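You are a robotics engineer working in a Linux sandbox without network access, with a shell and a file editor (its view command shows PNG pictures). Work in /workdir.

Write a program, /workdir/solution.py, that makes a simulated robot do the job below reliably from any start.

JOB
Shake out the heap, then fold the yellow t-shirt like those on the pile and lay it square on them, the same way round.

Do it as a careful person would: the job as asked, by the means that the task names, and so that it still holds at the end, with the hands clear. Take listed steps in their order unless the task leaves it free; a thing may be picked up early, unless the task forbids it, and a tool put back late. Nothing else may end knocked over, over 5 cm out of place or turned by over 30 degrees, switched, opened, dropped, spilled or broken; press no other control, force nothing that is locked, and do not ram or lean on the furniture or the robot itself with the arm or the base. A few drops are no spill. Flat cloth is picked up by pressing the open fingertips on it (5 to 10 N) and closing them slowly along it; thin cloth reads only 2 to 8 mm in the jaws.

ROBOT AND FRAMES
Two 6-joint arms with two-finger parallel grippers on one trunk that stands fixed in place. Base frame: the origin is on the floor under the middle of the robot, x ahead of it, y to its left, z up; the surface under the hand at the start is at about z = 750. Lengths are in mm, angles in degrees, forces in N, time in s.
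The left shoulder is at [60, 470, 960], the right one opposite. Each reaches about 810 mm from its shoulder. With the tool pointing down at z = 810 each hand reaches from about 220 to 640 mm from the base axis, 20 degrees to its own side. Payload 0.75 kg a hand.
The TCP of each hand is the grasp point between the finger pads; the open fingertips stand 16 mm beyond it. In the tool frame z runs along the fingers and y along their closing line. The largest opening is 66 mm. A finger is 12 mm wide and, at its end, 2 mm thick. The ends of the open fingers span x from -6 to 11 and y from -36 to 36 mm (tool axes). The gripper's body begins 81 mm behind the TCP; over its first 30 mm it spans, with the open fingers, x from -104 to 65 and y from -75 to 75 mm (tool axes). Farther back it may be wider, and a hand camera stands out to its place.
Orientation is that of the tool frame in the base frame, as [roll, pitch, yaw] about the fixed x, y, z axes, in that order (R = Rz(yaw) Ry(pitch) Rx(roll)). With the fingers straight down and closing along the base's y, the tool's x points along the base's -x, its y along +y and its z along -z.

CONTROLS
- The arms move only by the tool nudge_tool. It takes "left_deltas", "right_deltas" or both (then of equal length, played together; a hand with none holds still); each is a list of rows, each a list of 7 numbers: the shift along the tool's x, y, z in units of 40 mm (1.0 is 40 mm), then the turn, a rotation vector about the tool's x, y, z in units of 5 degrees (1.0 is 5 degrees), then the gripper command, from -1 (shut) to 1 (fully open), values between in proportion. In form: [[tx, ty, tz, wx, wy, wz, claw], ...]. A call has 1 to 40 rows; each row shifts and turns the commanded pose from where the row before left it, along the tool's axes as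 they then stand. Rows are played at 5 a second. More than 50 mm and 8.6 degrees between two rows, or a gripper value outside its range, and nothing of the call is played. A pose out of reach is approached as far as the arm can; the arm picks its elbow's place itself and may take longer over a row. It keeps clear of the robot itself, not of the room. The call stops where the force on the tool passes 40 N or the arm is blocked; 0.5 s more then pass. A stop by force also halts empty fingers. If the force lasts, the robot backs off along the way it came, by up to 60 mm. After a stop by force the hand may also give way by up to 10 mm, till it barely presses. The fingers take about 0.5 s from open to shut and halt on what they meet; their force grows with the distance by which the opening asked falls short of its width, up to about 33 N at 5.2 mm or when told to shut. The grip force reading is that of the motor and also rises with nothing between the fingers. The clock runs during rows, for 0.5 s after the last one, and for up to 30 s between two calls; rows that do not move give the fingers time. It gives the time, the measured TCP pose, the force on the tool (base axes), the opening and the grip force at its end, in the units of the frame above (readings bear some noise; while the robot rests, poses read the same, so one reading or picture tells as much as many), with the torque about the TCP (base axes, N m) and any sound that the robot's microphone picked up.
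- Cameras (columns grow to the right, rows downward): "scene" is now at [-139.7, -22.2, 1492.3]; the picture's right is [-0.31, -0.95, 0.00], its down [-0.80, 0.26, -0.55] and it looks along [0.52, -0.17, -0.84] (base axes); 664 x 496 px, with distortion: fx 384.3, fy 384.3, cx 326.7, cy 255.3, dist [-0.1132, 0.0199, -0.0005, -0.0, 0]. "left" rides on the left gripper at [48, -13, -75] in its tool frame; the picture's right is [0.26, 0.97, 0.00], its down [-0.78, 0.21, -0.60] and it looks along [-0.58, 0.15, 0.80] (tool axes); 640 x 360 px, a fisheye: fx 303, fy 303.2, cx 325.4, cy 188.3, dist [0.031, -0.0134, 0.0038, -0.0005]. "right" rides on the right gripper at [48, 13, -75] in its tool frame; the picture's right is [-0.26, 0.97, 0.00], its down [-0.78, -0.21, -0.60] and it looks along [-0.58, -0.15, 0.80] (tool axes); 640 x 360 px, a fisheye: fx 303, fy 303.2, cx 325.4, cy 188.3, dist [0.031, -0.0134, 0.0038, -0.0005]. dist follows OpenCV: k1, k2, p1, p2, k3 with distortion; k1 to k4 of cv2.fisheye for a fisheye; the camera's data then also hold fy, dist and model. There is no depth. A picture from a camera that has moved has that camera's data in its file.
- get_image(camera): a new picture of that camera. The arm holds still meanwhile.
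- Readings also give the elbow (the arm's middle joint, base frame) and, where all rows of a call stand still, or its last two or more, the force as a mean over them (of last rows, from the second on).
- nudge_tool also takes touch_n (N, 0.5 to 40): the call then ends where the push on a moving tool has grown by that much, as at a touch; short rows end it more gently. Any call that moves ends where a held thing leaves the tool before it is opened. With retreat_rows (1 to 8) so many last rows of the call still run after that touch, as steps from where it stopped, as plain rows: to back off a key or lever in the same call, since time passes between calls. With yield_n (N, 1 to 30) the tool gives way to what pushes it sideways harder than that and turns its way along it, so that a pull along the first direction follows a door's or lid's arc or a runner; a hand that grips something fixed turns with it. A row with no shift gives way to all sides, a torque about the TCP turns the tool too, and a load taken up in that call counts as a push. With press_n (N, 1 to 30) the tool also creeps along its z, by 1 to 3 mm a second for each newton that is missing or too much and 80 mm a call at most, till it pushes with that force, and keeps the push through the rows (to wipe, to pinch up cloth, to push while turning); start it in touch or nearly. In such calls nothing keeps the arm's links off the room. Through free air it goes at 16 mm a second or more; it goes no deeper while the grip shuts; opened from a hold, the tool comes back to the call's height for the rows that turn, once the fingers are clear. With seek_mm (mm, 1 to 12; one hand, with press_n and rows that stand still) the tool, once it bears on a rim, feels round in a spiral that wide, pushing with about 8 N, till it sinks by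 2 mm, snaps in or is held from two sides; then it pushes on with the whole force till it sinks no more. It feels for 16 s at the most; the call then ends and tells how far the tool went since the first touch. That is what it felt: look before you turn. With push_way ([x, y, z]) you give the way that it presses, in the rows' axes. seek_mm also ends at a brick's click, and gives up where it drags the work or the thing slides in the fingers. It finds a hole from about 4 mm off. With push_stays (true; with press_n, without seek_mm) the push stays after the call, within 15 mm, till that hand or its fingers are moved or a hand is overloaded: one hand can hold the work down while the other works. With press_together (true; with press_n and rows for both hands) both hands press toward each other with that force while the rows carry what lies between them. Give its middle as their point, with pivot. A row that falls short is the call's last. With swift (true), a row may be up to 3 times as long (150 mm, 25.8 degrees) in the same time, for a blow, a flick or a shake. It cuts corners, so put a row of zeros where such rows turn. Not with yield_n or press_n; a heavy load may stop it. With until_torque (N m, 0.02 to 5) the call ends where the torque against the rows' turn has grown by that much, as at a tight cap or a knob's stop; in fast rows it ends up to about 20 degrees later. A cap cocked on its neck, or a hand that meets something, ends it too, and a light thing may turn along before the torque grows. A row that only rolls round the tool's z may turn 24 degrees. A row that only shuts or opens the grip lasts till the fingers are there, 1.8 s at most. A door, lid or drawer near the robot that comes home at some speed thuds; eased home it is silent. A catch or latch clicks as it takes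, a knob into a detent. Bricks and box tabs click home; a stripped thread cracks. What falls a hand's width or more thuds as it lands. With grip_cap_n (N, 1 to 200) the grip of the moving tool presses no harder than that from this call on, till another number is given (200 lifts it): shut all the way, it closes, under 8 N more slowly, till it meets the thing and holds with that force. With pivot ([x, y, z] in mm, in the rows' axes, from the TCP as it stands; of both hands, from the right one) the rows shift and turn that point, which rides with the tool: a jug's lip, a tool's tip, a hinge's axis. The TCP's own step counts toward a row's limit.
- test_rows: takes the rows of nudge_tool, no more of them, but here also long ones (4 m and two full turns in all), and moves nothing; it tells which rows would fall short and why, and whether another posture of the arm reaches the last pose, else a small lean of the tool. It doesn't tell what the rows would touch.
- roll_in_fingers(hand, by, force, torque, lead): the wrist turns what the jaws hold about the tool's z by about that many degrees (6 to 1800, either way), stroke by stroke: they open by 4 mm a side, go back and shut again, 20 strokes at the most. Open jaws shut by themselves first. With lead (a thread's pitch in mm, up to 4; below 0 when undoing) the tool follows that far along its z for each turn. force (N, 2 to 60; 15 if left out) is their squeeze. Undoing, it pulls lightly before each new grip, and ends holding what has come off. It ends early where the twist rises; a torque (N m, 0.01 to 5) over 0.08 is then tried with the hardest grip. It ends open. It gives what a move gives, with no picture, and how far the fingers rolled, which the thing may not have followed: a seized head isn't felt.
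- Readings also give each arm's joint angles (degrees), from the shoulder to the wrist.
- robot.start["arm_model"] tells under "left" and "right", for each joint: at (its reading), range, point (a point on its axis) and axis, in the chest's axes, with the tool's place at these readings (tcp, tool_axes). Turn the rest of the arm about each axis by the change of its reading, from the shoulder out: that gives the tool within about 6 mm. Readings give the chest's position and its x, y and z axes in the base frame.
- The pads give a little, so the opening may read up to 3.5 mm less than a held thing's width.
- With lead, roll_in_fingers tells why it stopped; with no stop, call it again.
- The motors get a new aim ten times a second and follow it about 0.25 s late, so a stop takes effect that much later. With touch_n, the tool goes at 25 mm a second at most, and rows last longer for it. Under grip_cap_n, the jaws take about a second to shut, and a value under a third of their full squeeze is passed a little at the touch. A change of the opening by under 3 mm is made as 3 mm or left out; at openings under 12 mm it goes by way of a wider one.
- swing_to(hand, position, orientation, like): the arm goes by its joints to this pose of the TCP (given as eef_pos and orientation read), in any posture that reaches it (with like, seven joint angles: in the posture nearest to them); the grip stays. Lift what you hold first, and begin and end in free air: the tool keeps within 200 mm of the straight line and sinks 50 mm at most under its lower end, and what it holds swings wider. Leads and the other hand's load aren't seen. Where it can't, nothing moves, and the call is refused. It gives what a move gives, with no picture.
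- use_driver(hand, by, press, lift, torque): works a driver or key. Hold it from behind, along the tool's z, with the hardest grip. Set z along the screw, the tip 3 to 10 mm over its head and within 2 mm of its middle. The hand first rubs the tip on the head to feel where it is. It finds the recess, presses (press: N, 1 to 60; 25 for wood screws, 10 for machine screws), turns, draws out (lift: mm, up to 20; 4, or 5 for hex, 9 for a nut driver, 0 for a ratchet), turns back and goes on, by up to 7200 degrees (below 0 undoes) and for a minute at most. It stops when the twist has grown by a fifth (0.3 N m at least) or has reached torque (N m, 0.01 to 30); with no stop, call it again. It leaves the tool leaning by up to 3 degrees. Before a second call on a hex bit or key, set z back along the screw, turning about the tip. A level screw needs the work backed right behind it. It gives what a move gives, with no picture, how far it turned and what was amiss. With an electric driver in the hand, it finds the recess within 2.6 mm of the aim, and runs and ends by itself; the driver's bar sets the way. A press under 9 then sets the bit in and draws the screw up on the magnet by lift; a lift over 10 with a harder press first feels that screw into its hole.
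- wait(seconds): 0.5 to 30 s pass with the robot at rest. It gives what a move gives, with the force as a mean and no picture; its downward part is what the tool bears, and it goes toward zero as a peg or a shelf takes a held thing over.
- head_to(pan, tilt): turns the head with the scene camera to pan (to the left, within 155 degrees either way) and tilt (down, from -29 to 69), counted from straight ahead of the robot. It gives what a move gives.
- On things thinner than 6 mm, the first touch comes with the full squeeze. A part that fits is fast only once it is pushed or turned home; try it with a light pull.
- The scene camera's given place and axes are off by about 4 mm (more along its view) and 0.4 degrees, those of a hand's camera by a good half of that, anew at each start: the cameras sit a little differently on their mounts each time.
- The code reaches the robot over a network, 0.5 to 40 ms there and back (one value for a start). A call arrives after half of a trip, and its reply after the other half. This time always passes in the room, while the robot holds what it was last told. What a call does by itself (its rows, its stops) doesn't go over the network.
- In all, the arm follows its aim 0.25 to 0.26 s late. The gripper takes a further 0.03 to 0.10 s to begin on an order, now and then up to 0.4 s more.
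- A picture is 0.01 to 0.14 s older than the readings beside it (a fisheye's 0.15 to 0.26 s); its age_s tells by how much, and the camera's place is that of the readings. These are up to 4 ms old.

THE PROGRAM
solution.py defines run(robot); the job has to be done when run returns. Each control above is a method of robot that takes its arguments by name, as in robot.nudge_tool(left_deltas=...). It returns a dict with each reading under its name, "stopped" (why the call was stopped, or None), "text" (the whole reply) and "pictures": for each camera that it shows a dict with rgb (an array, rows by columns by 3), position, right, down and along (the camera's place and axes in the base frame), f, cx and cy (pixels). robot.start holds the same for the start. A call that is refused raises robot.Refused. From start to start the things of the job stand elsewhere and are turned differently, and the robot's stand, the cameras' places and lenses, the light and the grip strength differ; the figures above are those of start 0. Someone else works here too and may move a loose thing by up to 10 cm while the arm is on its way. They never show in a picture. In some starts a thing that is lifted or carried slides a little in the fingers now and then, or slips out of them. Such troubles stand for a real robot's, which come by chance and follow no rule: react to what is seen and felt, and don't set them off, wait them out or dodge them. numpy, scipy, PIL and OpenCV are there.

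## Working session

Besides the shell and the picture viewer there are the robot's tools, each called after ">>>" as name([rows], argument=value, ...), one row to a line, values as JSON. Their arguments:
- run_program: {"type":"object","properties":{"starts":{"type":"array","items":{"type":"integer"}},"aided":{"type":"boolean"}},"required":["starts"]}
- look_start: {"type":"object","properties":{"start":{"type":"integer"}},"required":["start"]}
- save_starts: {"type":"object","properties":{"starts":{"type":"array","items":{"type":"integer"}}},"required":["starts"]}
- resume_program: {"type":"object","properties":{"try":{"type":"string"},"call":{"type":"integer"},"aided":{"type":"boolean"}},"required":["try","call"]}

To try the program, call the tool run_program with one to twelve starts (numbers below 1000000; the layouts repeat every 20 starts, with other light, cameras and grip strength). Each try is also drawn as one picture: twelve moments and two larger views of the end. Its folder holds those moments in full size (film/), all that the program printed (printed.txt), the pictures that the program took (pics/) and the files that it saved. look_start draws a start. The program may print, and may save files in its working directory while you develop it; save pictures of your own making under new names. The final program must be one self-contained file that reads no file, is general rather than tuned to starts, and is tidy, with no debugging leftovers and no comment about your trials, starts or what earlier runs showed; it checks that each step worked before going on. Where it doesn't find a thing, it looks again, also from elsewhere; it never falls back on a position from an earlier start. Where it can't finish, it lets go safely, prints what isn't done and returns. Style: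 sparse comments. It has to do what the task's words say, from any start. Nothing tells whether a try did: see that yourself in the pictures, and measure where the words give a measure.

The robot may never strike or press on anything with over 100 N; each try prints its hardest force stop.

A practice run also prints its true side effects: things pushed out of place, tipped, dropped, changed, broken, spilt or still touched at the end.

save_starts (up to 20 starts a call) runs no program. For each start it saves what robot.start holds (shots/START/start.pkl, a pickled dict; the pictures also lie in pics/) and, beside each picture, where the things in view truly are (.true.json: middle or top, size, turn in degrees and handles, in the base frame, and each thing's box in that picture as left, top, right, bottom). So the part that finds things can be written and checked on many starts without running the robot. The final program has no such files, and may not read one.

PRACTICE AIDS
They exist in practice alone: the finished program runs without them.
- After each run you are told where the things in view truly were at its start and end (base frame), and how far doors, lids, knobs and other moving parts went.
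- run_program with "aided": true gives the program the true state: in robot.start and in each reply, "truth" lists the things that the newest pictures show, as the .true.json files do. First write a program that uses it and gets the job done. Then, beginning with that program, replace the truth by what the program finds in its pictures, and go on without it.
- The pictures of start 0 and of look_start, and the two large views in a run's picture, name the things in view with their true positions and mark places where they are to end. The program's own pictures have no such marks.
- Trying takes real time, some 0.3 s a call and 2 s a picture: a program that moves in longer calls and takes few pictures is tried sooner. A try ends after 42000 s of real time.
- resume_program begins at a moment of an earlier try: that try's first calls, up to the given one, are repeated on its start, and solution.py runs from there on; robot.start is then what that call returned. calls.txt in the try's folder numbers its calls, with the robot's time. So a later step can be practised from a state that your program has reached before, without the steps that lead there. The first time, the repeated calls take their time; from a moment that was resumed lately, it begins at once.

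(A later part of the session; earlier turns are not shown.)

View /workdir/tmp/o.png

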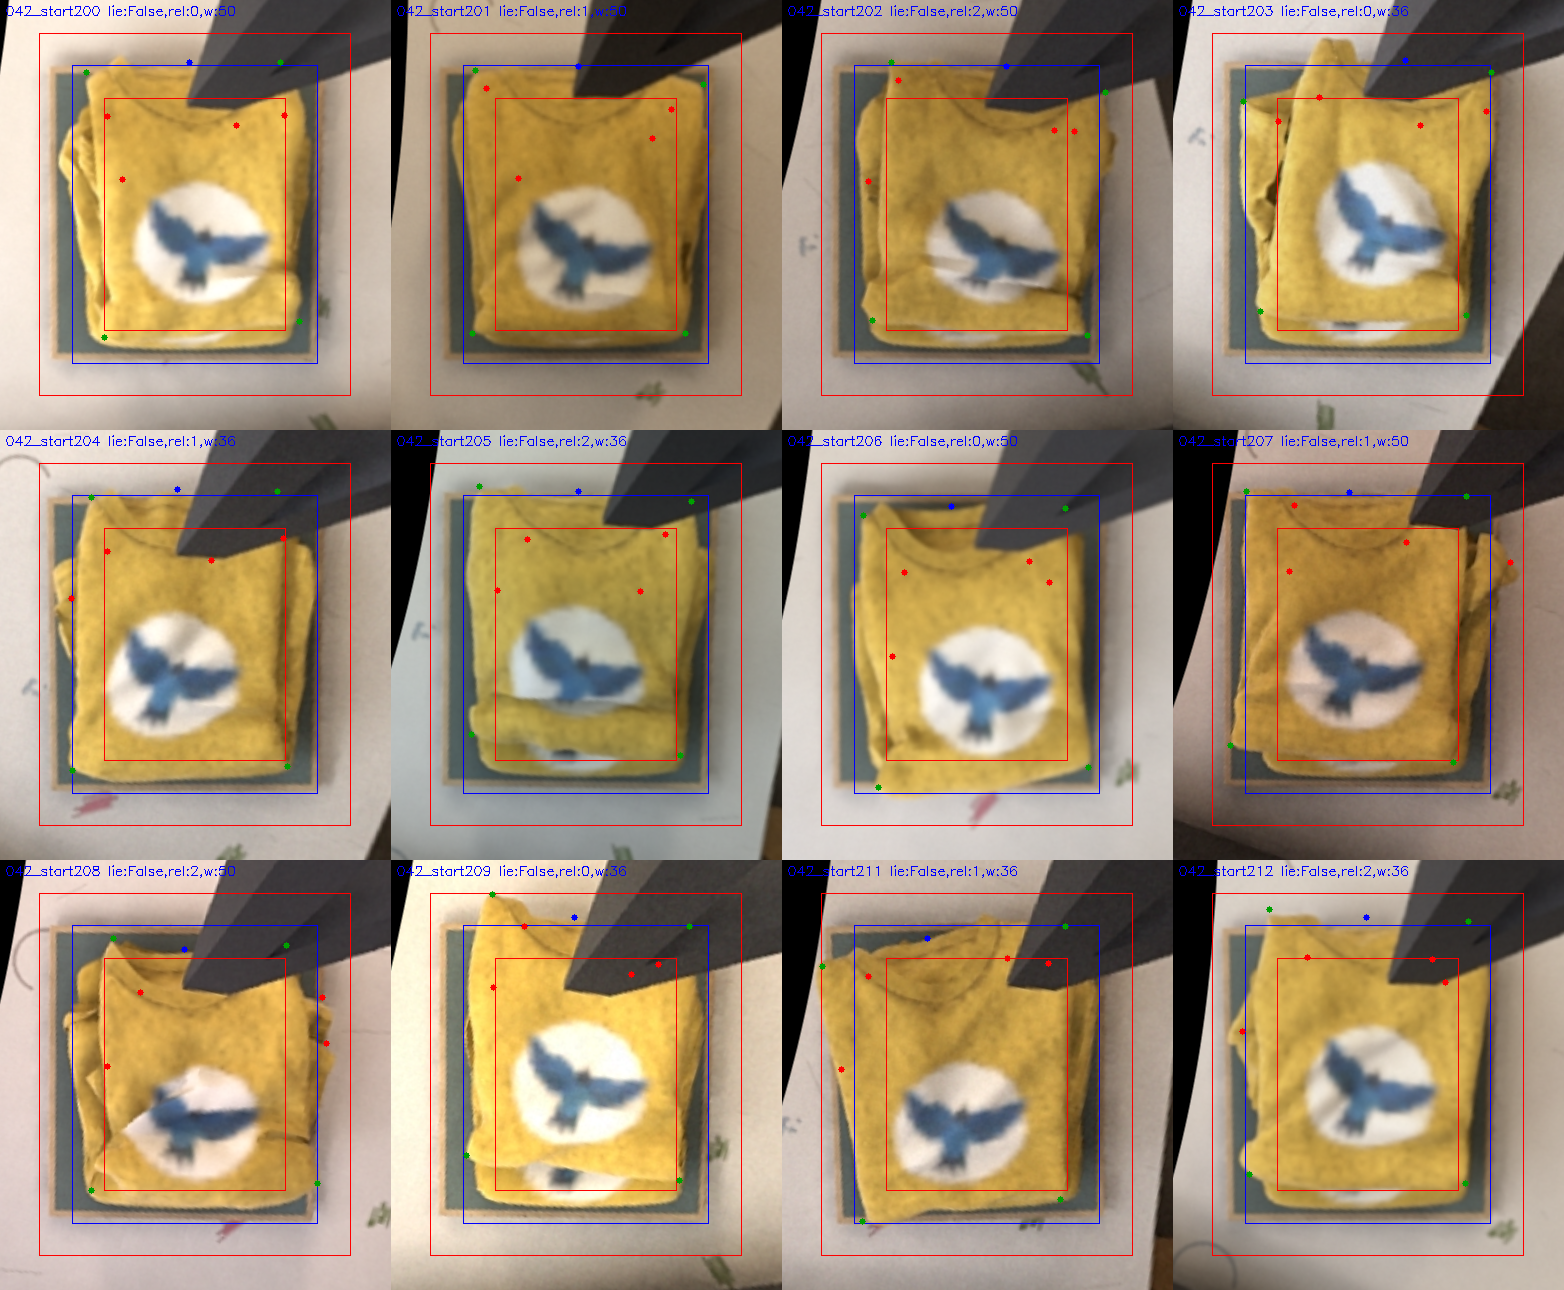

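```bash
cd /workdir && wc -l m/a_base.py m/b_vis.py m/b2_board.py m/c_push.py m/d_job.py m/dbg.py && cat m/d_job.py
```

```text
  234 m/a_base.py
  268 m/b_vis.py
   53 m/b2_board.py
  143 m/c_push.py
  494 m/d_job.py
   58 m/dbg.py
 1250 total


# ---------------------------------------------------------------- the job

def pair(middle, half, z, pitch, a=0):
    return {h: outward(h, v3(middle + SIDE[h] * half * dirv(a + 90), z), pitch) for h in HANDS}


def other(h):
    return HANDS[h == 'left']


def within_reach(tips):
    return all(distance(h, p + offset) < 730 for h, (p, _, offset) in tips.items())


def lies_flat(C, origin, a, shaken):
    """Whether an outline is that of a spread shirt in its place; asks less once it has been shaken again."""
    (u, v), area = local(C, origin, a), cv2.contourArea(C.astype(np.float32))
    hem = half_width(u, v, -20) + half_width(u, -v, -20)
    print('flat', area / 1000, hem, u.min(), origin, a)  #D
    smooth = area > 131000 and hem > 288 or shaken > 1 and area > 122000
    return smooth and u.min() < -400 and abs(a) < 10 and np.linalg.norm(origin - HEM) < 40


class Job:
    def __init__(self, robot):
        self.robot, self.arms = robot, Arms(robot)
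        self.board = self.slider = self.pic = self.mask = None
        self.thick, self.pushed, self.laid, self.doubted = 8, False, False, False

    def survey(self, thick=8):
        """Finds the board and the shirt with the hands out of the way, turning the head if one is missing."""
        for pan in (None, -20, 20, 0):
            if pan is not None:
                self.robot.head_to(pan=pan, tilt=50)
            pic = self.arms.picture()
            board = find_board(pic, self.board)
            print('board', board, 'true', self.robot.true('shirt board'))  #D
            if board is None:
                continue
            self.board = board
            if not self.slider or not self.pushed and astray(board, self.slider.home) > .3:
                self.slider = Slider(table_mask(pic), board)
            if self.laid:
                self.pic, self.mask = pic, np.zeros(GRID.shape[:2], np.uint8)
                return None
            if shirt_mask(pic, board, TABLE).any():
                return self.look(thick, pic)
        raise Trouble('the shirt or the pile is not in sight')

    def look(self, thick, pic=None):
        self.pic, self.thick = pic or self.arms.picture(), thick
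        self.mask = shirt_mask(self.pic, self.board, TABLE + thick / 2)
        if not self.mask.any():
            raise Trouble('the shirt is not in sight')
        return outline(self.mask)

    # -- the board

    def slide_board(self, goal):
        """Pushes the board stroke by stroke as long as that serves the slider's goal."""
        failed = []
        self.survey(24)
        for _ in range(8):
            plans = (self.slider.plan(self.board, goal, clearance(ndi.minimum_filter(self.mask, size)), failed)
                     for size in (1, 19))
            K = next((K for K in plans if K is not None), None)
            if K is None:
                return
            print('goal', goal.__name__, self.slider.home, 'plan', K[0].round(), K[-1].round(), 'off', off_radial(K[0]))  #D
            before, self.pushed = self.board, True
            stroke(self.arms, K)
            self.survey(24)
            failed = failed + [K[0]] if astray(self.board, before) < .15 else []

    def bring_near(self):
        self.slide_board(Slider.near)
        if stretch_of_left(self.board) > 815:
            raise Trouble('the pile could not be brought within reach of both hands')

    def push_back(self):
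        if self.pushed:
            self.slide_board(Slider.back)
            if astray(self.board, self.slider.home) > .9:
                raise Trouble('the pile is not back in its place')

    def to_board(self, p):
        return (abs(np.array(local(p, self.board[:2], self.board[2]))) - BOARD).max()

    # -- gripping

    def hover(self, targets, opening, gap):
        self.arms.move(*[{h: fit(h, v3(p, z) - gap * R[:, 2], R, opening) for h, (p, R) in targets.items()}
                         for z in (855, TABLE + 20 + gap / 3)])

    def line_up(self, targets, opening, aside=0):
        """Hovers over the targets (hand: place, orientation) and corrects them by the hands' cameras."""
        self.hover({h: (p + aside, R) for h, (p, R) in targets.items()}, opening, 60)
        fixed = {}
        for h, (p, R) in targets.items():
            pic = self.arms.picture(h)
            edge = edge_points(self.pic, self.mask, self.thick, pic['position'])
            off = hand_offset(pic, self.arms.pose(h)[0], *edge)
            print('   align', h, off)  #D
            if off is None:
                if not self.doubted:
                    self.doubted = True
                    raise Trouble('the shirt is not where it was seen')
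                off = np.zeros(6)
            fixed[h] = p - off[:2], rot(off[3:] * [1, 1, 0], -1) @ R
        return fixed

    def pinch(self, targets, opening, level):
        """Presses the open fingertips on the cloth and closes them along it."""
        arms, down, slope = self.arms, {}, {}
        for h, (p, R) in targets.items():
            R = fit(h, v3(p, 742), R)[1]
            slope[h] = abs(R[2, 1]) / 2 + .02
            down[h] = v3(p, level + slope[h] * opening), R, opening
        arms.move({h: (p + [0, 0, 28], R, w) for h, (p, R, w) in down.items()}, dict(down, step=20), touching=True)
        for before, after in ((opening, 16), (16, 0)):
            arms.press(targets)
            closing = {h: by((0, 0, -2 - slope[h] * (before - after)), after) for h in targets}
            arms.move(dict(closing, rows=1 + (before - after) // 16), touching=True)
        arms.move(each(by((0, 0, 2), 0), targets))

    def take(self, targets, inward, opening, level=750, dip=2, shift=8, least=.6):
        """Pinches edges with both hands; one that caught too little tries again. Returns where they took hold."""
        targets, empty = {h: (p, dipped(R, inward[h], dip)) for h, (p, R) in targets.items()}, list(targets)
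        for _ in range(3):
            self.pinch({h: targets[h] for h in empty}, opening, level)
            empty = [h for h in empty if self.arms.width(h) <= least]
            if not empty:
                return {h: p for h, (p, _) in targets.items()}
            print('   RETRY', empty)  #D
            self.arms.move(each(by((0, 0, 14), 20), empty), each(by((0, 0, 30), opening), empty))
            for h in empty:
                targets[h] = targets[h][0] + shift * inward[h], dipped(targets[h][1], inward[h], 4)
        raise Trouble('the fingers caught no cloth')

    def take_tips(self, tips, opening, z, pitch=15):
        """tips gives each hand a point of the outline, the way it points and the grip's offset from it."""
        targets = {h: (p + offset, outward(h, v3(p + offset, 742), pitch)[1]) for h, (p, _, offset) in tips.items()}
        inward = {h: offset / np.linalg.norm(offset) for h, (_, _, offset) in tips.items()}
        self.hover(targets, 50, 24)
        for h, (p, way, offset) in tips.items():
            tip = find_tip(self.arms.picture(h), p, way, z)
            print('   tip', h, p, tip)  #D
            if tip is None:
                raise Trouble('the shirt is not where it was seen')
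            targets[h] = tip + offset + np.clip(25 - self.to_board(p + offset), 0, 16) * inward[h], targets[h][1]
        self.take(targets, inward, opening, dip=3)
        self.arms.move(each(by((0, 0, 90)), tips))
        self.still_held(tips)

    def still_held(self, hands=HANDS):
        if not all(self.arms.holds(h) for h in hands):
            raise Trouble('the cloth slipped from a hand')

    def stretch(self, middle, z, pitch, slack, span):
        """Lifts the cloth and moves the hands apart, more slowly near the expected span, till it holds them back."""
        arms = self.arms
        half = min(np.linalg.norm(arms.aim['left'][0] - arms.aim['right'][0]) / 2 + slack, span / 2 - 10)
        arms.move(pair(middle, half, z, pitch))
        while half < 290:
            half += np.clip(span / 2 - half, 11, 30)
            arms.move(pair(middle, half, z, pitch))
            self.still_held()
            pull = (arms.lag('right') - arms.lag('left'))[1]
            if pull > 15:
                return half - (pull - 8) / 2
        return half

    def set_down(self):
        """Lays down whatever the hands hold, drawn out on the middle of the table, and clears them."""
        arms = self.arms
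        holding = [h for h in HANDS if arms.holds(h)]
        lifted = any(arms.aim[h][0][2] > 870 for h in holding)
        if lifted and len(holding) == 1:
            h = holding[0]
            arms.withdraw([other(h)])
            arms.move({h: outward(h, (430, 65 - SIDE[h] * 110, 1200), 55)}, {}, {},
                      {h: outward(h, (430, 65 + SIDE[h] * 200, 800), 10)})
        elif lifted:
            half = np.linalg.norm(arms.aim['left'][0] - arms.aim['right'][0]) / 2
            arms.move(pair((540, 40), half, 1130, 50), pair((300, 40), half, 800, 35))
        arms.withdraw()

    def twice(self, step, *args):
        try:
            return step(*args)
        except Trouble as trouble:
            print('Trying again:', trouble)
            print(traceback.format_exc())  #D
            self.set_down()
        return step(*args)

    # -- spreading

    def draw_in(self, tips):
        """Picks the cloth up with the nearer hand alone and draws it out across the middle of the table."""
        h = min(HANDS, key=lambda h: distance(h, tips[h][0]))
        p, way, offset = tips[h]
        self.take_tips({h: (p, way, 2 * offset)}, 40, TABLE + 8)
        self.arms.move({h: by((0, 0, 60))})
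        self.set_down()

    def hang(self, tips, slack=20, span=440):
        """Stretches the cloth between two points and lays it down with the lower edge away from the robot."""
        arms, y = self.arms, HEM[1] + 65
        self.take_tips(tips, 36, TABLE + 8)
        half = self.stretch((480, y), 1200, 55, slack, span)
        arms.move(pair((620, y), half, 1100, 55), pair((290, y), half, 790, 0))
        self.still_held()
        arms.move(each(by(opening=40)), each(by((0, 0, 25), back=50)), each(by((0, 0, 45))))
        arms.park()

    def shake_by_hem(self, tips):
        """Shakes the shirt by the corners of its hem and draws it out flat, hem away from the robot."""
        arms = self.arms
        self.take_tips(tips, 38, TABLE + 3)
        half = self.stretch(HEM - [270, 0], 1230, 45, -10, 284) - 4

        def at(u, z, pitch=30):
            return pair(HEM + [u, 0], half, z, pitch)
        arms.move(*[leg for z in (1300, 1190, 1300, 1190) for leg in (at(-270, z, 45), {})], at(-270, 1240, 45), swift=True)
        arms.move(at(-420, 1200), {}, at(-380, 1120), at(-60, 830), at(0, 768))
        self.still_held()
        arms.move(each(by(opening=24)), each(by((22, 0, 8))), each(by((0, 0, 60), back=20)))
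        arms.park()

    def spread(self):
        """Works on the shirt till it lies flat on its front, hem away from the robot, and returns its frame."""
        last, shaken, failed = None, 0, 0
        for _ in range(14):
            self.slide_board(Slider.aside)
            C = outline(self.mask)
            score, a = find_hem(C)
            print('hem', score * 100, a, 'area', self.mask.sum() * RES ** 2 / 1000)  #D
            options = {'ends': (self.hang, far_ends(C)), 'alone': (self.draw_in, far_ends(C))}
            if score > (.4 if last == 'hem' and abs(a) < 15 else .75):
                C = self.look(8, self.pic)
                origin, a = strip_frame(C, a, (30, 180))
                face_up = last == 'side' or len(motif(self.pic, TABLE + 4, origin - 270 * dirv(a), 90)) > 400
                face_up = face_up or self.robot.lie(last)  #D
                if not face_up and lies_flat(C, origin, a, shaken):
                    return origin, a
                corners = hem_corners(C, a, face_up)
                if corners:
                    options = {'hem': (self.shake_by_hem, corners), **options}
                if face_up and not corners:
                    options = {'side': (self.hang, side_points(C, origin, a), -10, 230), **options}
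                elif last == 'hem' and local(C, origin, a)[0].min() < -380:
                    options = {'sleeves': (self.hang, sleeve_tips(C, origin, a)), **options}
            elif last == 'ends':
                options = {'third': (self.hang, third_corner(C)), **options}
            names = [name for name, (_, tips, *_) in options.items() if name == 'alone' or within_reach(tips)]
            last = names[failed % len(names)]
            print('choice', last, names)  #D
            try:
                options[last][0](*options[last][1:])
                shaken, failed = shaken + (last == 'hem'), 0
            except Trouble as trouble:
                print('Trying again:', trouble)
                print(traceback.format_exc())  #D
                last, failed = None, failed + ('not where' not in str(trouble))
                self.set_down()
        raise Trouble('the shirt would not lie flat')

    # -- folding

    def edge(self, h, origin, a):
        """The shirt's heading and its outline along that heading and out toward the hand's side."""
        C = self.look(8)
        a = heading(origin - collar(C, origin, a))
        u, v = local(C, origin, a)
        print('measure', a, [round(half_width(u, s * v, t)) for t in (-35, -120, -215, -290, -330, -385) for s in (1, -1)])  #D
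        if abs(np.percentile(u, 92)) > 30 or u.min() > -385:
            raise Trouble('the shirt no longer lies straight')
        return a, u, SIDE[h] * v

    def turn_in(self, side, a, grips):
        """Turns in the edge on one side; grips gives hands a place on it, the way to go and how high to lift."""
        arms, n = self.arms, SIDE[side] * dirv(a + 90)
        pitches, targets = np.array([tool(a, t) for t in range(41)]), {}
        for h, (p, way, _) in grips.items():
            upright = pitches[reachable(h, v3(p + way, 770), pitches).argmax()]
            targets[h] = p, upright if h == side else outward(h, v3(p, 742))[1]
        targets = self.line_up(targets, 32)
        G = self.take(targets, each(-n), 32)

        def at(h, f, rise, z):
            p = v3(G[h] + f * grips[h][1], z + rise * grips[h][2])
            return fit(h, p, targets[h][1]) if h == side else outward(h, p, 22)
        arms.move(*[dict({h: at(h, *point) for h in grips}, step=30)
                    for point in ((.12, .6, 752), (.4, 1, 755), (.7, .95, 755), (1, 0, 768))])
        across = [h for h in grips if h != side]
        arms.move(each(by(opening=22), grips), each(by(v3(-15 * n, 12)), across), each(by(v3(-25 * n, 35)), across),
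                  {h: by(v3(-28 * n, 5 if h == side else 30)) for h in grips}, {side: by((0, 0, 80))})
        arms.park()

    def fold_side(self, side, origin, a):
        """Folds one side in: the hand of that side takes the hem's corner, the other one the sleeve."""
        a, u, v = self.edge(side, origin, a)
        e, n, near = dirv(a), SIDE[side] * dirv(a + 90), other(side)
        hem, sleeve = half_width(u, v, -35) - 4, min(half_width(u, v, -330) - 12, 218)
        if min(hem, sleeve) > 125:
            p = origin - 330 * e + sleeve * n
            while sleeve > 150 and (distance(near, p) > 728 or self.to_board(p) < 14):
                sleeve, p = sleeve - 2, p - 2 * n
            width = hem + 4 + half_width(u, -v, -35)
            way = 121 if width > 275 else np.clip(2 * (width - 176), 112, 135)
            print('fold', side, hem, sleeve, width, way)  #D
            self.turn_in(side, a, {side: (origin - 30 * e + hem * n, 8 * e - way * n, .48 * way),
                                   near: (p, (201 - 1.72 * sleeve) * n, .65 * (sleeve - 84))})

    def tuck_in(self, side, origin, a):
        """Turns in what still stands out on one side, and returns the shirt's heading."""
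        for _ in range(3):
            a, u, v = self.edge(side, origin, a)
            width, at = max((half_width(u, v, at), at) for at in (-30, *range(-350, -269, 10)))
            if width < 106:
                break
            n = SIDE[side] * dirv(a + 90)
            print('tuck', side, width, at)  #D
            self.turn_in(side, a, {side: (origin + at * dirv(a) + (width - 6) * n, -max(2 * width - 190, 42 if at == -30 else width - 44) * n,
                                          max(.8 * (width - 100), 24))})
        return a

    def fold_half(self, a, want=214):
        """Carries the hem up to the shoulders, turning the hands over with it."""
        arms = self.arms
        C = self.look(14)
        origin, a = strip_frame(C, a)
        (e, n), (u, v) = axes(a), local(C, origin, a)
        print('strip', origin, a, [round(half_width(u, s * v, t)) for t in (-28, -120, -215, -310, -385) for s in (1, -1)])  #D
        if u.min() > -380 or abs(v).max() > 140:
            raise Trouble('the shirt does not lie in a strip')
        targets = {h: (origin - 28 * e + SIDE[h] * (half_width(u, SIDE[h] * v, -28) + 7 - V['w'] / 2) * n, sideways(h, a, 18, 180))
                   for h in HANDS}
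        G = self.take(self.line_up(targets, V['w'], -25 * e), {h: -SIDE[h] * n for h in HANDS}, V['w'], 758, dip=0, shift=4)

        def at(u, z, tilt, roll):
            return dict({h: fit(h, v3(G[h] + (u + 28) * e, z), sideways(h, a, tilt, roll)) for h in HANDS}, step=36)
        arms.move(at(-28, 810, 25, 170), at(-28, 925, 45, 120))
        self.still_held()
        u, v = local(self.look(14), origin, a)
        top = u[abs(v) < 62].min()
        hem = top + 41
        arms.move(at(hem * .4, 905, 50, 90), at(hem * .78, 860, 45, 55), at(hem * .96, 815, 40, 40), at(hem, 783, 36, 36))
        for _ in range(2):
            self.still_held()
            u, v = local(self.look(30), origin, a)
            length = np.median(u[(abs(v) < 55) & (u > top + 150)]) - top
            print('top', top, 'length', length)  #D
            if abs(length - want) < 5:
                break
            hem += 1.5 * np.clip(want - length, -15, 15)
            arms.move(at(hem, 788, 36, 36), at(hem, 783, 36, 36))
        arms.move(each(by((0, 0, 5), 22), rows=2), dict({h: by(v3(SIDE[h] * 42 * n, 4)) for h in HANDS}, step=16),
                  each(by((0, 0, 60), back=30)))
        arms.park()
        return a

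    def packet_is_neat(self, a):
        C = self.look(24)
        u, v = local(C, *packet_frame(C, a))
        widths = np.array([[half_width(u, s * v, at) for at in range(50, 200, 15)] for s in (1, -1)])
        print('neat', u.max() + 8, widths.round().astype(int).tolist())  #D
        return 195 < u.max() + 8 < 262 and 60 < widths.min() and widths.max() < 125

    def turn_onto_pile(self, a, opening=64):
        """Lifts the packet by its fold, lowers it behind the pile and draws it over the pile, chest up."""
        arms, C = self.arms, self.look(24)
        neck, a = packet_frame(C, a)
        (e, n), (u, v) = axes(a), local(C, neck, a)
        if not 180 < u.max() < 270:
            raise Trouble('the shirt no longer lies folded')

        def hand(h, a, side=0):
            return tool(a - SIDE[h] * 90, 35 + 7 * SIDE[h], SIDE[h] * side)
        seen = {}
        for h in HANDS:
            grip = np.median(u[(u > u.max() - 45) & (abs(SIDE[h] * v - 40) < 22)]) + 6 - opening / 2
            seen[h] = neck + grip * e + SIDE[h] * (half_width(u, SIDE[h] * v, grip - 11) - 24) * n
        targets = self.line_up({h: (seen[h], hand(h, a)) for h in HANDS}, opening)
        self.take(targets, each(-e), opening, 759, dip=4, shift=-5, least=4.8)
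        error = {h: targets[h][0] - seen[h] for h in HANDS}
        held = {h: local(arms.pose(h)[0][:2] - error[h], neck - 8 * e, a) for h in HANDS}
        print('packet', neck, a, 'held', np.array([held[h] for h in HANDS]).ravel(), 'error', np.ravel(list(error.values())))  #D
        trim = each(np.zeros(3))

        def at(frame, u, back, z, rise, side=0, opening=None):
            """back and rise count in lengths of the packet from the collar to each hand."""
            leg = {'step': 36}
            for h, (length, across) in held.items():
                p = placed(frame, np.array([[u - back * length, across + 7 * SIDE[h] + 2 * (frame is self.board)]]))[0] + error[h]
                leg[h] = fit(h, v3(p, z + rise * length) + trim[h], hand(h, frame[2], side), opening)
            return leg

        def make_up():
            self.still_held()
            n = v3(dirv(self.board[2] + 90))
            squeeze = (arms.lag('left') - arms.lag('right')) @ n / 2
            trim.update({h: SIDE[h] * squeeze * n - arms.lag(h) for h in HANDS})

        def drawn(f):
            return at(self.board, 134 + 11 * f, f, 744 + 80 * f, 1 - f, 18 - 12 * f)
        table = np.r_[neck - 8 * e, a]
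        arms.move(*[at(table, 0, f - 1, z, rise) for f, z, rise in ((.02, 800, 0), (.25, 765, .65), (.6, 775, 1), (.6, 830, 1))])
        self.still_held()
        arms.move(at(self.board + [0, 50, 0], 134, 0, 840, 1, 18), dict(at(self.board, 134, 0, 835, 1, 18), step=12))
        moved = find_board(arms.picture(), self.board)
        print('at hang', moved, self.board)  #D
        if moved is not None and astray(moved, self.board) > .5:
            self.board = moved
            arms.move(at(self.board, 134, 0, 835, 1, 18))
        arms.move(dict(at(self.board, 134, 0, 770, 1, 18), step=20))
        arms.picture()  #D
        for way in ((0, .25), (.5, .75), (1,)):
            make_up()
            arms.move(*[dict(drawn(f), step=24) for f in way])
            arms.picture()  #D
        arms.picture('left'), arms.picture('right')  #D
        self.laid = True
        make_up()
        z, sweep = ((838, 850), (824, 836), (824, 0))[V['rel']]
        arms.move(dict(at(self.board, 117, 1, z, 0, 0, opening), rows=4))
        arms.picture('left'), arms.picture('right')  #D
        if sweep:
            arms.move(at(self.board, 115, 1, sweep + 4, 0), dict(at(self.board, 70, 1, sweep, 0), step=16))
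        arms.move(each(by((0, 0, 90))))
        arms.park()

    def check_pile(self):
        """Looks at the pile from above: it should show the print and be no larger than one folded shirt."""
        if not self.laid:
            raise Trouble('the shirt is not on the pile')
        self.survey()
        arms, pile = self.arms, self.board
        R = tool(pile[2] - 90, -16)
        eye = v3(pile[:2] + 50 * dirv(pile[2] + 90), 1230)
        arms.move({'right': fit('right', eye - R @ [48, 13, -91], R, 66)}, {}, swift=True)
        pic = arms.picture('right')
        arms.park()
        d = np.dstack(np.meshgrid(*[np.arange(-220., 220, RES)] * 2))
        cloth = sample(dict(pic, rgb=cloth_or_ground(pic)), placed(pile, d), PILE_TOP + 18) > .5
        labels = ndi.label(ndi.binary_opening(ndi.binary_fill_holes(cloth), np.ones((7, 7))))[0]
        cloth = labels == max(labels[len(d) // 2, len(d) // 2], 1)
        size = sorted(cv2.minAreaRect(d[cloth].astype(np.float32))[1]) if cloth.any() else (0, 0)
        print('size', np.array(size), 'print', len(motif(self.pic, PILE_TOP + 30, pile[:2], 110)))  #D
        if not (164 < size[0] < 235 and 204 < size[1] < 275) or len(motif(self.pic, PILE_TOP + 30, pile[:2], 110)) < 400:
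            raise Trouble('the shirt does not lie square on the pile')

    def fold_and_lay(self):
        self.robot.head_to(pan=0, tilt=50)
        self.arms.park()
        for last in (False, False, True):
            origin, a = self.spread()
            try:
                for step in (self.fold_side, self.tuck_in):
                    for side in ('right', 'left'):
                        a = self.twice(step, side, origin, a) or a
                a = self.twice(self.fold_half, a)
                if not (self.packet_is_neat(a) or last):
                    print('Trying again: the fold is not neat')
                    self.twice(lambda: self.draw_in(end_corners(self.look(8), a + 180, 20)))
                    continue
                self.bring_near()
                return self.twice(self.turn_onto_pile, a)
            except Trouble as trouble:
                if last or self.laid:
                    raise
                print('Trying again:', trouble)
                print(traceback.format_exc())  #D
                self.set_down()


def run(robot):
    robot = Spy(robot)  #D
    job = Job(robot)
    choose(robot)  #D
    for step in (job.fold_and_lay, job.push_back, job.check_pile):
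        try:
            step()
        except (Trouble, robot.Refused) as trouble:
            print('Not done:', trouble)
            print(traceback.format_exc())  #D
            try:
                job.set_down()
            except (Trouble, robot.Refused):
                job.arms.withdraw()
    inspect(job)  #D
```

```bash
cd /workdir && cat m/a_base.py m/dbg.py m/build.py
```

```text
"""Shakes out a heaped t-shirt, folds it and lays it on the pile."""
import re

import cv2
import numpy as np
from scipy import ndimage as ndi
from scipy.optimize import least_squares
from scipy.spatial.transform import Rotation as Rot

TABLE, PILE_TOP = 750, 804
HANDS = ('left', 'right')
SIDE = {'left': 1, 'right': -1}
SHOULDER = {h: np.array([60., 470 * SIDE[h], 960]) for h in HANDS}
TIP, WRIST = 16, 216
HAND_BODY = np.array([[x, s * y, -97] for x, y in ((-104, 25), (-30, 75), (30, 75), (65, 25)) for s in (-1, 1)])


class Trouble(Exception):
    pass


# ---------------------------------------------------------------- geometry

def dirv(a):
    return np.array([np.cos(np.radians(a)), np.sin(np.radians(a))])


def axes(a):
    return dirv(a), dirv(a + 90)


def heading(v):
    return np.degrees(np.arctan2(v[1], v[0]))


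def wrap(a, period=360):
    return (a + period / 2) % period - period / 2


def turned(v, a):
    c, s = np.cos(np.radians(a)), np.sin(np.radians(a))
    return np.stack([c * v[..., 0] - s * v[..., 1], s * v[..., 0] + c * v[..., 1]], -1)


def v3(xy, z=0):
    return np.array([xy[0], xy[1], z], float)


def rot(axis, deg):
    return Rot.from_rotvec(np.asarray(axis, float) * np.radians(deg)).as_matrix()


def blend(R0, R1, f):
    return Rot.from_rotvec(Rot.from_matrix(R1 @ R0.T).as_rotvec() * f).as_matrix() @ R0


def tool(a, pitch, side=0):
    """Fingers leaning toward heading a and closing across it, then tipped sideways."""
    return rot(v3(dirv(a)), side) @ rot([0, 0, 1], a) @ rot([0, -1, 0], pitch) @ np.diag([-1., 1, -1])


def sideways(h, a, tilt, roll):
    """Fingers leaning in from the hand's own side of an axis a; they close across that axis at roll 0 and 180."""
    return tool(a - SIDE[h] * 90, tilt) @ rot([0, 0, 1], SIDE[h] * (90 - roll))


def dipped(R, inward, deg):
    """R tipped so that its outer fingertip sinks and the inner one rises."""
    axis = np.cross(R[:, 1] * np.sign(R[:2, 1] @ inward), [0, 0, 1])
    return rot(axis / np.linalg.norm(axis), deg) @ R


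def radial(h, p):
    return heading(np.asarray(p)[:2] - SHOULDER[h][:2])


def reachable(h, p, R):
    """Whether fingertip poses are clear of the joints' limits, the straight wrist and the robot's platform."""
    z = R[..., 2]
    w = p - WRIST * z - SHOULDER[h]
    d = np.linalg.norm(w, axis=-1)
    turn, rise = np.arctan2(w[..., 1], w[..., 0]), np.arcsin(w[..., 2] / d)
    bend = np.arccos(np.minimum(d / 606, 1))
    fore = np.stack([np.cos(rise - bend) * np.cos(turn), np.cos(rise - bend) * np.sin(turn), np.sin(rise - bend)], -1)
    across = np.stack([-np.sin(turn), np.cos(turn), 0 * turn], -1)
    hinge = np.cross(fore, z)
    pitch = np.degrees(np.arccos((fore * z).sum(-1).clip(-1, 1)))
    twist = np.degrees(np.arctan2((z * across).sum(-1), (hinge * across).sum(-1)))
    roll = np.degrees(np.arctan2((hinge * R[..., 0]).sum(-1), (hinge * R[..., 1]).sum(-1)))
    body = np.asarray(p)[..., None, :] + HAND_BODY @ np.swapaxes(R, -1, -2)
    clear = ((body[..., 0] > 188) | (body[..., 2] > 860)).all(-1) & ((w[..., 0] > 160) | (w[..., 2] > -70))
    return ((d < 596) & (d > 170) & (np.degrees(rise + bend) > 11) & (pitch > 12) & (pitch < 120)
            & (abs(twist) < 130) & (abs(roll) < 168) & clear)


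LEANS = np.array([np.eye(3)] + [rot(v3(dirv(a)), t) for t in range(2, 72, 2) for a in range(0, 360, 10)])


def fit(h, p, R, opening=None):
    """The reachable pose at p, or just short of it, whose orientation is nearest to R."""
    for short in range(0, 31, 3):
        q = np.array(p, float) - v3(short * dirv(radial(h, p)))
        ok = reachable(h, q, LEANS @ R)
        if ok.any():
            if short: print('SHORT', h, short, np.array(p, float))  #D
            return q, LEANS[ok.argmax()] @ R, opening
    raise Trouble('a place is out of reach')


def distance(h, p):
    return np.linalg.norm(np.asarray(p)[..., :2] - SHOULDER[h][:2], axis=-1)


def outward(h, p, pitch=0, opening=None):
    """A pose at p that leans away from the shoulder, by pitch if the arm can."""
    options = np.array([tool(radial(h, p), t) for t in sorted(range(75), key=lambda t: abs(t - pitch))])
    return fit(h, p, options[reachable(h, np.array(p, float), options).argmax()], opening)


# ---------------------------------------------------------------- arms

class Arms:
    """Moves the fingertips through poses (place, orientation, opening) in the base frame."""

    def __init__(self, robot):
        self.robot, self.state = robot, robot.start
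        self.aim = {h: self.pose(h) for h in HANDS}
        self.opening = {h: self.width(h) for h in HANDS}
        self.adrift = set()

    def pose(self, h):
        R = Rot.from_euler('xyz', self.state[h + '_orientation'], degrees=True).as_matrix()
        return self.state[h + '_eef_pos'] + TIP * R[:, 2], R

    def lag(self, h):
        return self.pose(h)[0] - self.aim[h][0]

    def width(self, h):
        return self.state[h + '_gripper_width']

    def picture(self, camera='scene'):
        return self.robot.get_image(camera=camera)['pictures'][camera]

    def steps(self, h, goal, count):
        (p0, R0), (p1, R1, opening) = self.aim[h], goal
        w0, w1 = self.opening[h], self.opening[h] if opening is None else opening
        for k in np.arange(1, count + 1) / count:
            (p, R), after = self.aim[h], (p0 + k * (p1 - p0), blend(R0, R1, k))
            self.aim[h], self.opening[h] = after, w0 + k * (w1 - w0)
            shift = R.T @ (after[0] - p - TIP * (after[1][:, 2] - R[:, 2]))
            turn = np.degrees(Rot.from_matrix(R.T @ after[1]).as_rotvec())
            row = [*(shift / 40).tolist(), *(turn / 5).tolist(), float(np.clip(self.opening[h] / 33 - 1, -1, 1))]
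            yield row, (*after, self.opening[h])

    def move(self, *legs, swift=False, touching=False, **feel):
        """A leg gives each hand a pose or a function for one, and may give its least 'rows' or its longest 'step'."""
        used = [h for h in HANDS if any(h in leg for leg in legs)]
        plan, scale = {h: [] for h in used}, 3 if swift else 1
        for leg in legs:
            goals = {h: leg.get(h, (*self.aim[h], None)) for h in used}
            goals = {h: g(self, h) if callable(g) else g for h, g in goals.items()}
            count = leg.get('rows', 1)
            for h, (p, R, _) in goals.items():
                p0, R0 = self.aim[h]
                way = np.linalg.norm(p - p0 - TIP * (R[:, 2] - R0[:, 2]))
                turn = np.degrees(Rot.from_matrix(R0.T @ R).magnitude())
                count = max(count, way / leg.get('step', 46 * scale), turn / (8.3 * scale))
            for h in used:
                plan[h] += self.steps(h, goals[h], int(np.ceil(count - 1e-6)))
        for i in range(0, len(plan[used[0]]), 40):
            rows = {h + '_deltas': [row for row, _ in plan[h][i:i + 40]] for h in used}
            self.state = self.robot.nudge_tool(swift=swift, **rows, **feel)
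            stop = self.state['stopped'] or ''
            short = re.search(r'out of reach.*?row (\d+).*?short by ([\d.]+)', self.state['text'])
            if not stop and not short:
                continue
            done = i + int((re.findall(r'in row (\d+)', stop) or [short[1] if short else 1])[0]) - 1
            for h in used:
                self.aim[h], self.opening[h] = self.pose(h), plan[h][done][1][2]
            self.adrift.update(used)
            if touching and stop:
                return
            if stop and 'left the tool' not in stop or short and float(short[2]) > 45:
                raise Trouble(stop or 'a move fell short')
            rest = [{h: plan[h][k][1] for h in used} for k in range(done + bool(short), len(plan[used[0]]))]
            return rest and self.move(*rest, swift=swift, touching=touching, **feel)

    def holds(self, h):
        return self.opening[h] == 0 and self.width(h) > 0.6

    def softness(self, h):
        """Millimetres the hand yields upward per newton."""
        return 0.35 + 1.0 * (max(0, distance(h, self.aim[h][0]) - 400) / 300) ** 2

    def press(self, hands, force=10):
        for _ in range(10):
            missing = {h: force - max(self.state[h + '_contact_force'][2], 2) for h in hands}
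            down = {h: v3(-0.25 * dirv(radial(h, self.aim[h][0])), -1) for h in hands}
            leg = {h: by(down[h] * (f + 1) * self.softness(h)) for h, f in missing.items() if f > 2}
            if not leg:
                return
            self.move(leg, touching=True)
        raise Trouble('the fingers found nothing to press on')

    def park(self, hands=HANDS):
        rest = {h: (np.array([290., SIDE[h] * 500, 1030]), tool(-SIDE[h] * 10, 0), 46) for h in hands}
        for h in sorted(self.adrift & set(hands)):
            p, R, _ = rest[h]
            self.state = self.robot.swing_to(
                hand=h, position=(p - TIP * R[:, 2]).tolist(), like=[0, 0, 0, 95, 0, 85, 0],
                orientation=Rot.from_matrix(R).as_euler('xyz', degrees=True).tolist())
            self.aim[h] = p, R
            self.adrift.remove(h)
        self.move(rest, swift=True)

    def withdraw(self, hands=HANDS):
        """Lets go and parks; a hand that is held up tries again after the other one."""
        self.move(each(by((0, 0, 4), 32), hands, rows=2), touching=True)
        for h in [*hands, *hands]:
            if self.aim[h][0][2] < 870:
                self.move({h: by(v3(-20 * dirv(radial(h, self.aim[h][0])), 90), back=40)}, touching=True)
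        self.park(hands)


def by(shift=(0, 0, 0), opening=None, back=0):
    def goal(arms, h):
        p, R = arms.aim[h]
        return fit(h, p + shift - back * R[:, 2], R, opening)
    return goal


def each(goal, hands=HANDS, **options):
    return dict({h: goal for h in hands}, **options)


# ---------------------------------------------------------------- development only
import time, sys, traceback
LOG = open('log.txt', 'w')
def print(*a):
    LOG.write(' '.join(str(np.round(x, 1)) if isinstance(x, (float, np.floating, np.ndarray)) else str(x) for x in a) + '\n'); LOG.flush()
KNOWN = ('clock', 'left_', 'right_', 'chest', 'head pan', 'left joints allow', 'right joints allow')
class Spy:
    def __init__(s, robot):
        s.r = robot; s.start = robot.start; s.Refused = robot.Refused; s.n = 0; s.truth = robot.start.get('truth'); s.arms = None
    def __getattr__(s, name):
        def call(**k):
            f = sys._getframe(1); tags = []
            while f and f.f_code.co_name != 'run':
                if f.f_code.co_name not in ('move', 'picture', '<dictcomp>', '<listcomp>', 'call'): tags.append(f.f_code.co_name)
                if isinstance(f.f_locals.get('self'), Arms): s.arms = f.f_locals['self']
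                f = f.f_back
            t = time.time(); r = getattr(s.r, name)(**k); s.n += name != 'get_image' or 1
            if r.get('truth') and (name != 'get_image' or k['camera'] == 'scene'): s.truth = r['truth']
            print(f'#{s.n}', name, '<'.join(tags[:3]) + ('.' + k['camera'][0] if name == 'get_image' else ''), 'dt %.0f' % (time.time() - t), time.strftime('%H:%M'), 'clock', r.get('clock'), 'stop', r.get('stopped'))
            for l in r['text'].split('\n'):
                if not l.startswith(KNOWN) and l != 'taken': print('    TEXT', l)
            for h in HANDS:
                if h + '_deltas' not in k and k.get('hand') != h or 'left_eef_pos' not in r: continue
                R = Rot.from_euler('xyz', r[h + '_orientation'], degrees=True).as_matrix(); p = r[h + '_eef_pos'] + TIP * R[:, 2]
                print('   ', h[0], p.round().astype(int).tolist(), 'lag', (p - s.arms.aim[h][0]).round().astype(int).tolist(), 'F', np.round(r[h + '_contact_force']).astype(int).tolist(), 'w', r[h + '_gripper_width'], 'q', np.round(r[h + '_joint angles'][4:]).astype(int).tolist())
            if name == 'get_image' and k['camera'] == 'scene':
                for t in r.get('truth', []) or []:
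                    if t.get('name') == 't-shirt': print('    T', np.array(t['own_corners'], int).tolist(), t['neck'], t['lies_open'], t['top_z'], '| c', t['centre'], np.array(t['corners'], int).tolist())
            return r
        return call
    def lie(s, last):
        if not V.get('lie'): return False
        if last == 'hem': V['n'] = V.get('n', 0) + 1
        if V.get('n') == 2: V['lie'] = False
        return V.get('n') == 1
    def thing(s, name):
        return max((t for t in s.truth if t['name'] == name), key=lambda t: t['centre'][2])
    def true(s, name):
        if not any(t['name'] == name for t in s.truth or []): return None
        t = s.thing(name)
        return np.array([*t['centre'][:2], wrap(t['yaw'] + 90)])

def inspect(job):
    job.arms.picture()
    for t in job.robot.truth or []:
        if 'yaw' in t and 'shirt' in t['name']: print('END', t['name'], t['centre'], t['yaw'])

V = {}; LIE = (); ORDER = [0, 1, 2, 3, 4, 5, 6, 7, 8, 9, 11, 12]
HOMES = [(400,-417),(457,-375),(427,-331),(419,-434),(455,-352),(435,-306),(497,-311),(371,-382),(467,-337),(382,-352),(624,-95),(423,-391),(418,-234),(470,-339),(382,-438),(484,-300),(493,-348),(407,-327),(503,-329),(401,-466)]
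def layout(robot):
    t = robot.true('shirt board')
    return None if t is None else int(np.argmin(np.linalg.norm(np.array(HOMES) - t[:2], axis=1) + 0 * t[2]))
def choose(robot):
    s = layout(robot)
    k = ORDER.index(s) if s in ORDER else 0
    V.update(lie=s in LIE, rel=k % 3, w=(50, 36)[k // 3 % 2])
    print('variant', s, V)
import sys
parts=['a_base','b_vis','b2_board','c_push','d_job']
T=[open(f'/workdir/m/{p}.py').read() for p in parts]
if sys.argv[1]=='final':
    s='\n'.join(l for l in ''.join(T).split('\n') if not l.endswith('#D'))
else:
    s=''.join(T[:-1])+open('/workdir/m/dbg.py').read()+T[-1]+''.join('\n'+open(f).read() for f in sys.argv[2:])
open('/workdir/solution.py','w').write(s)
```

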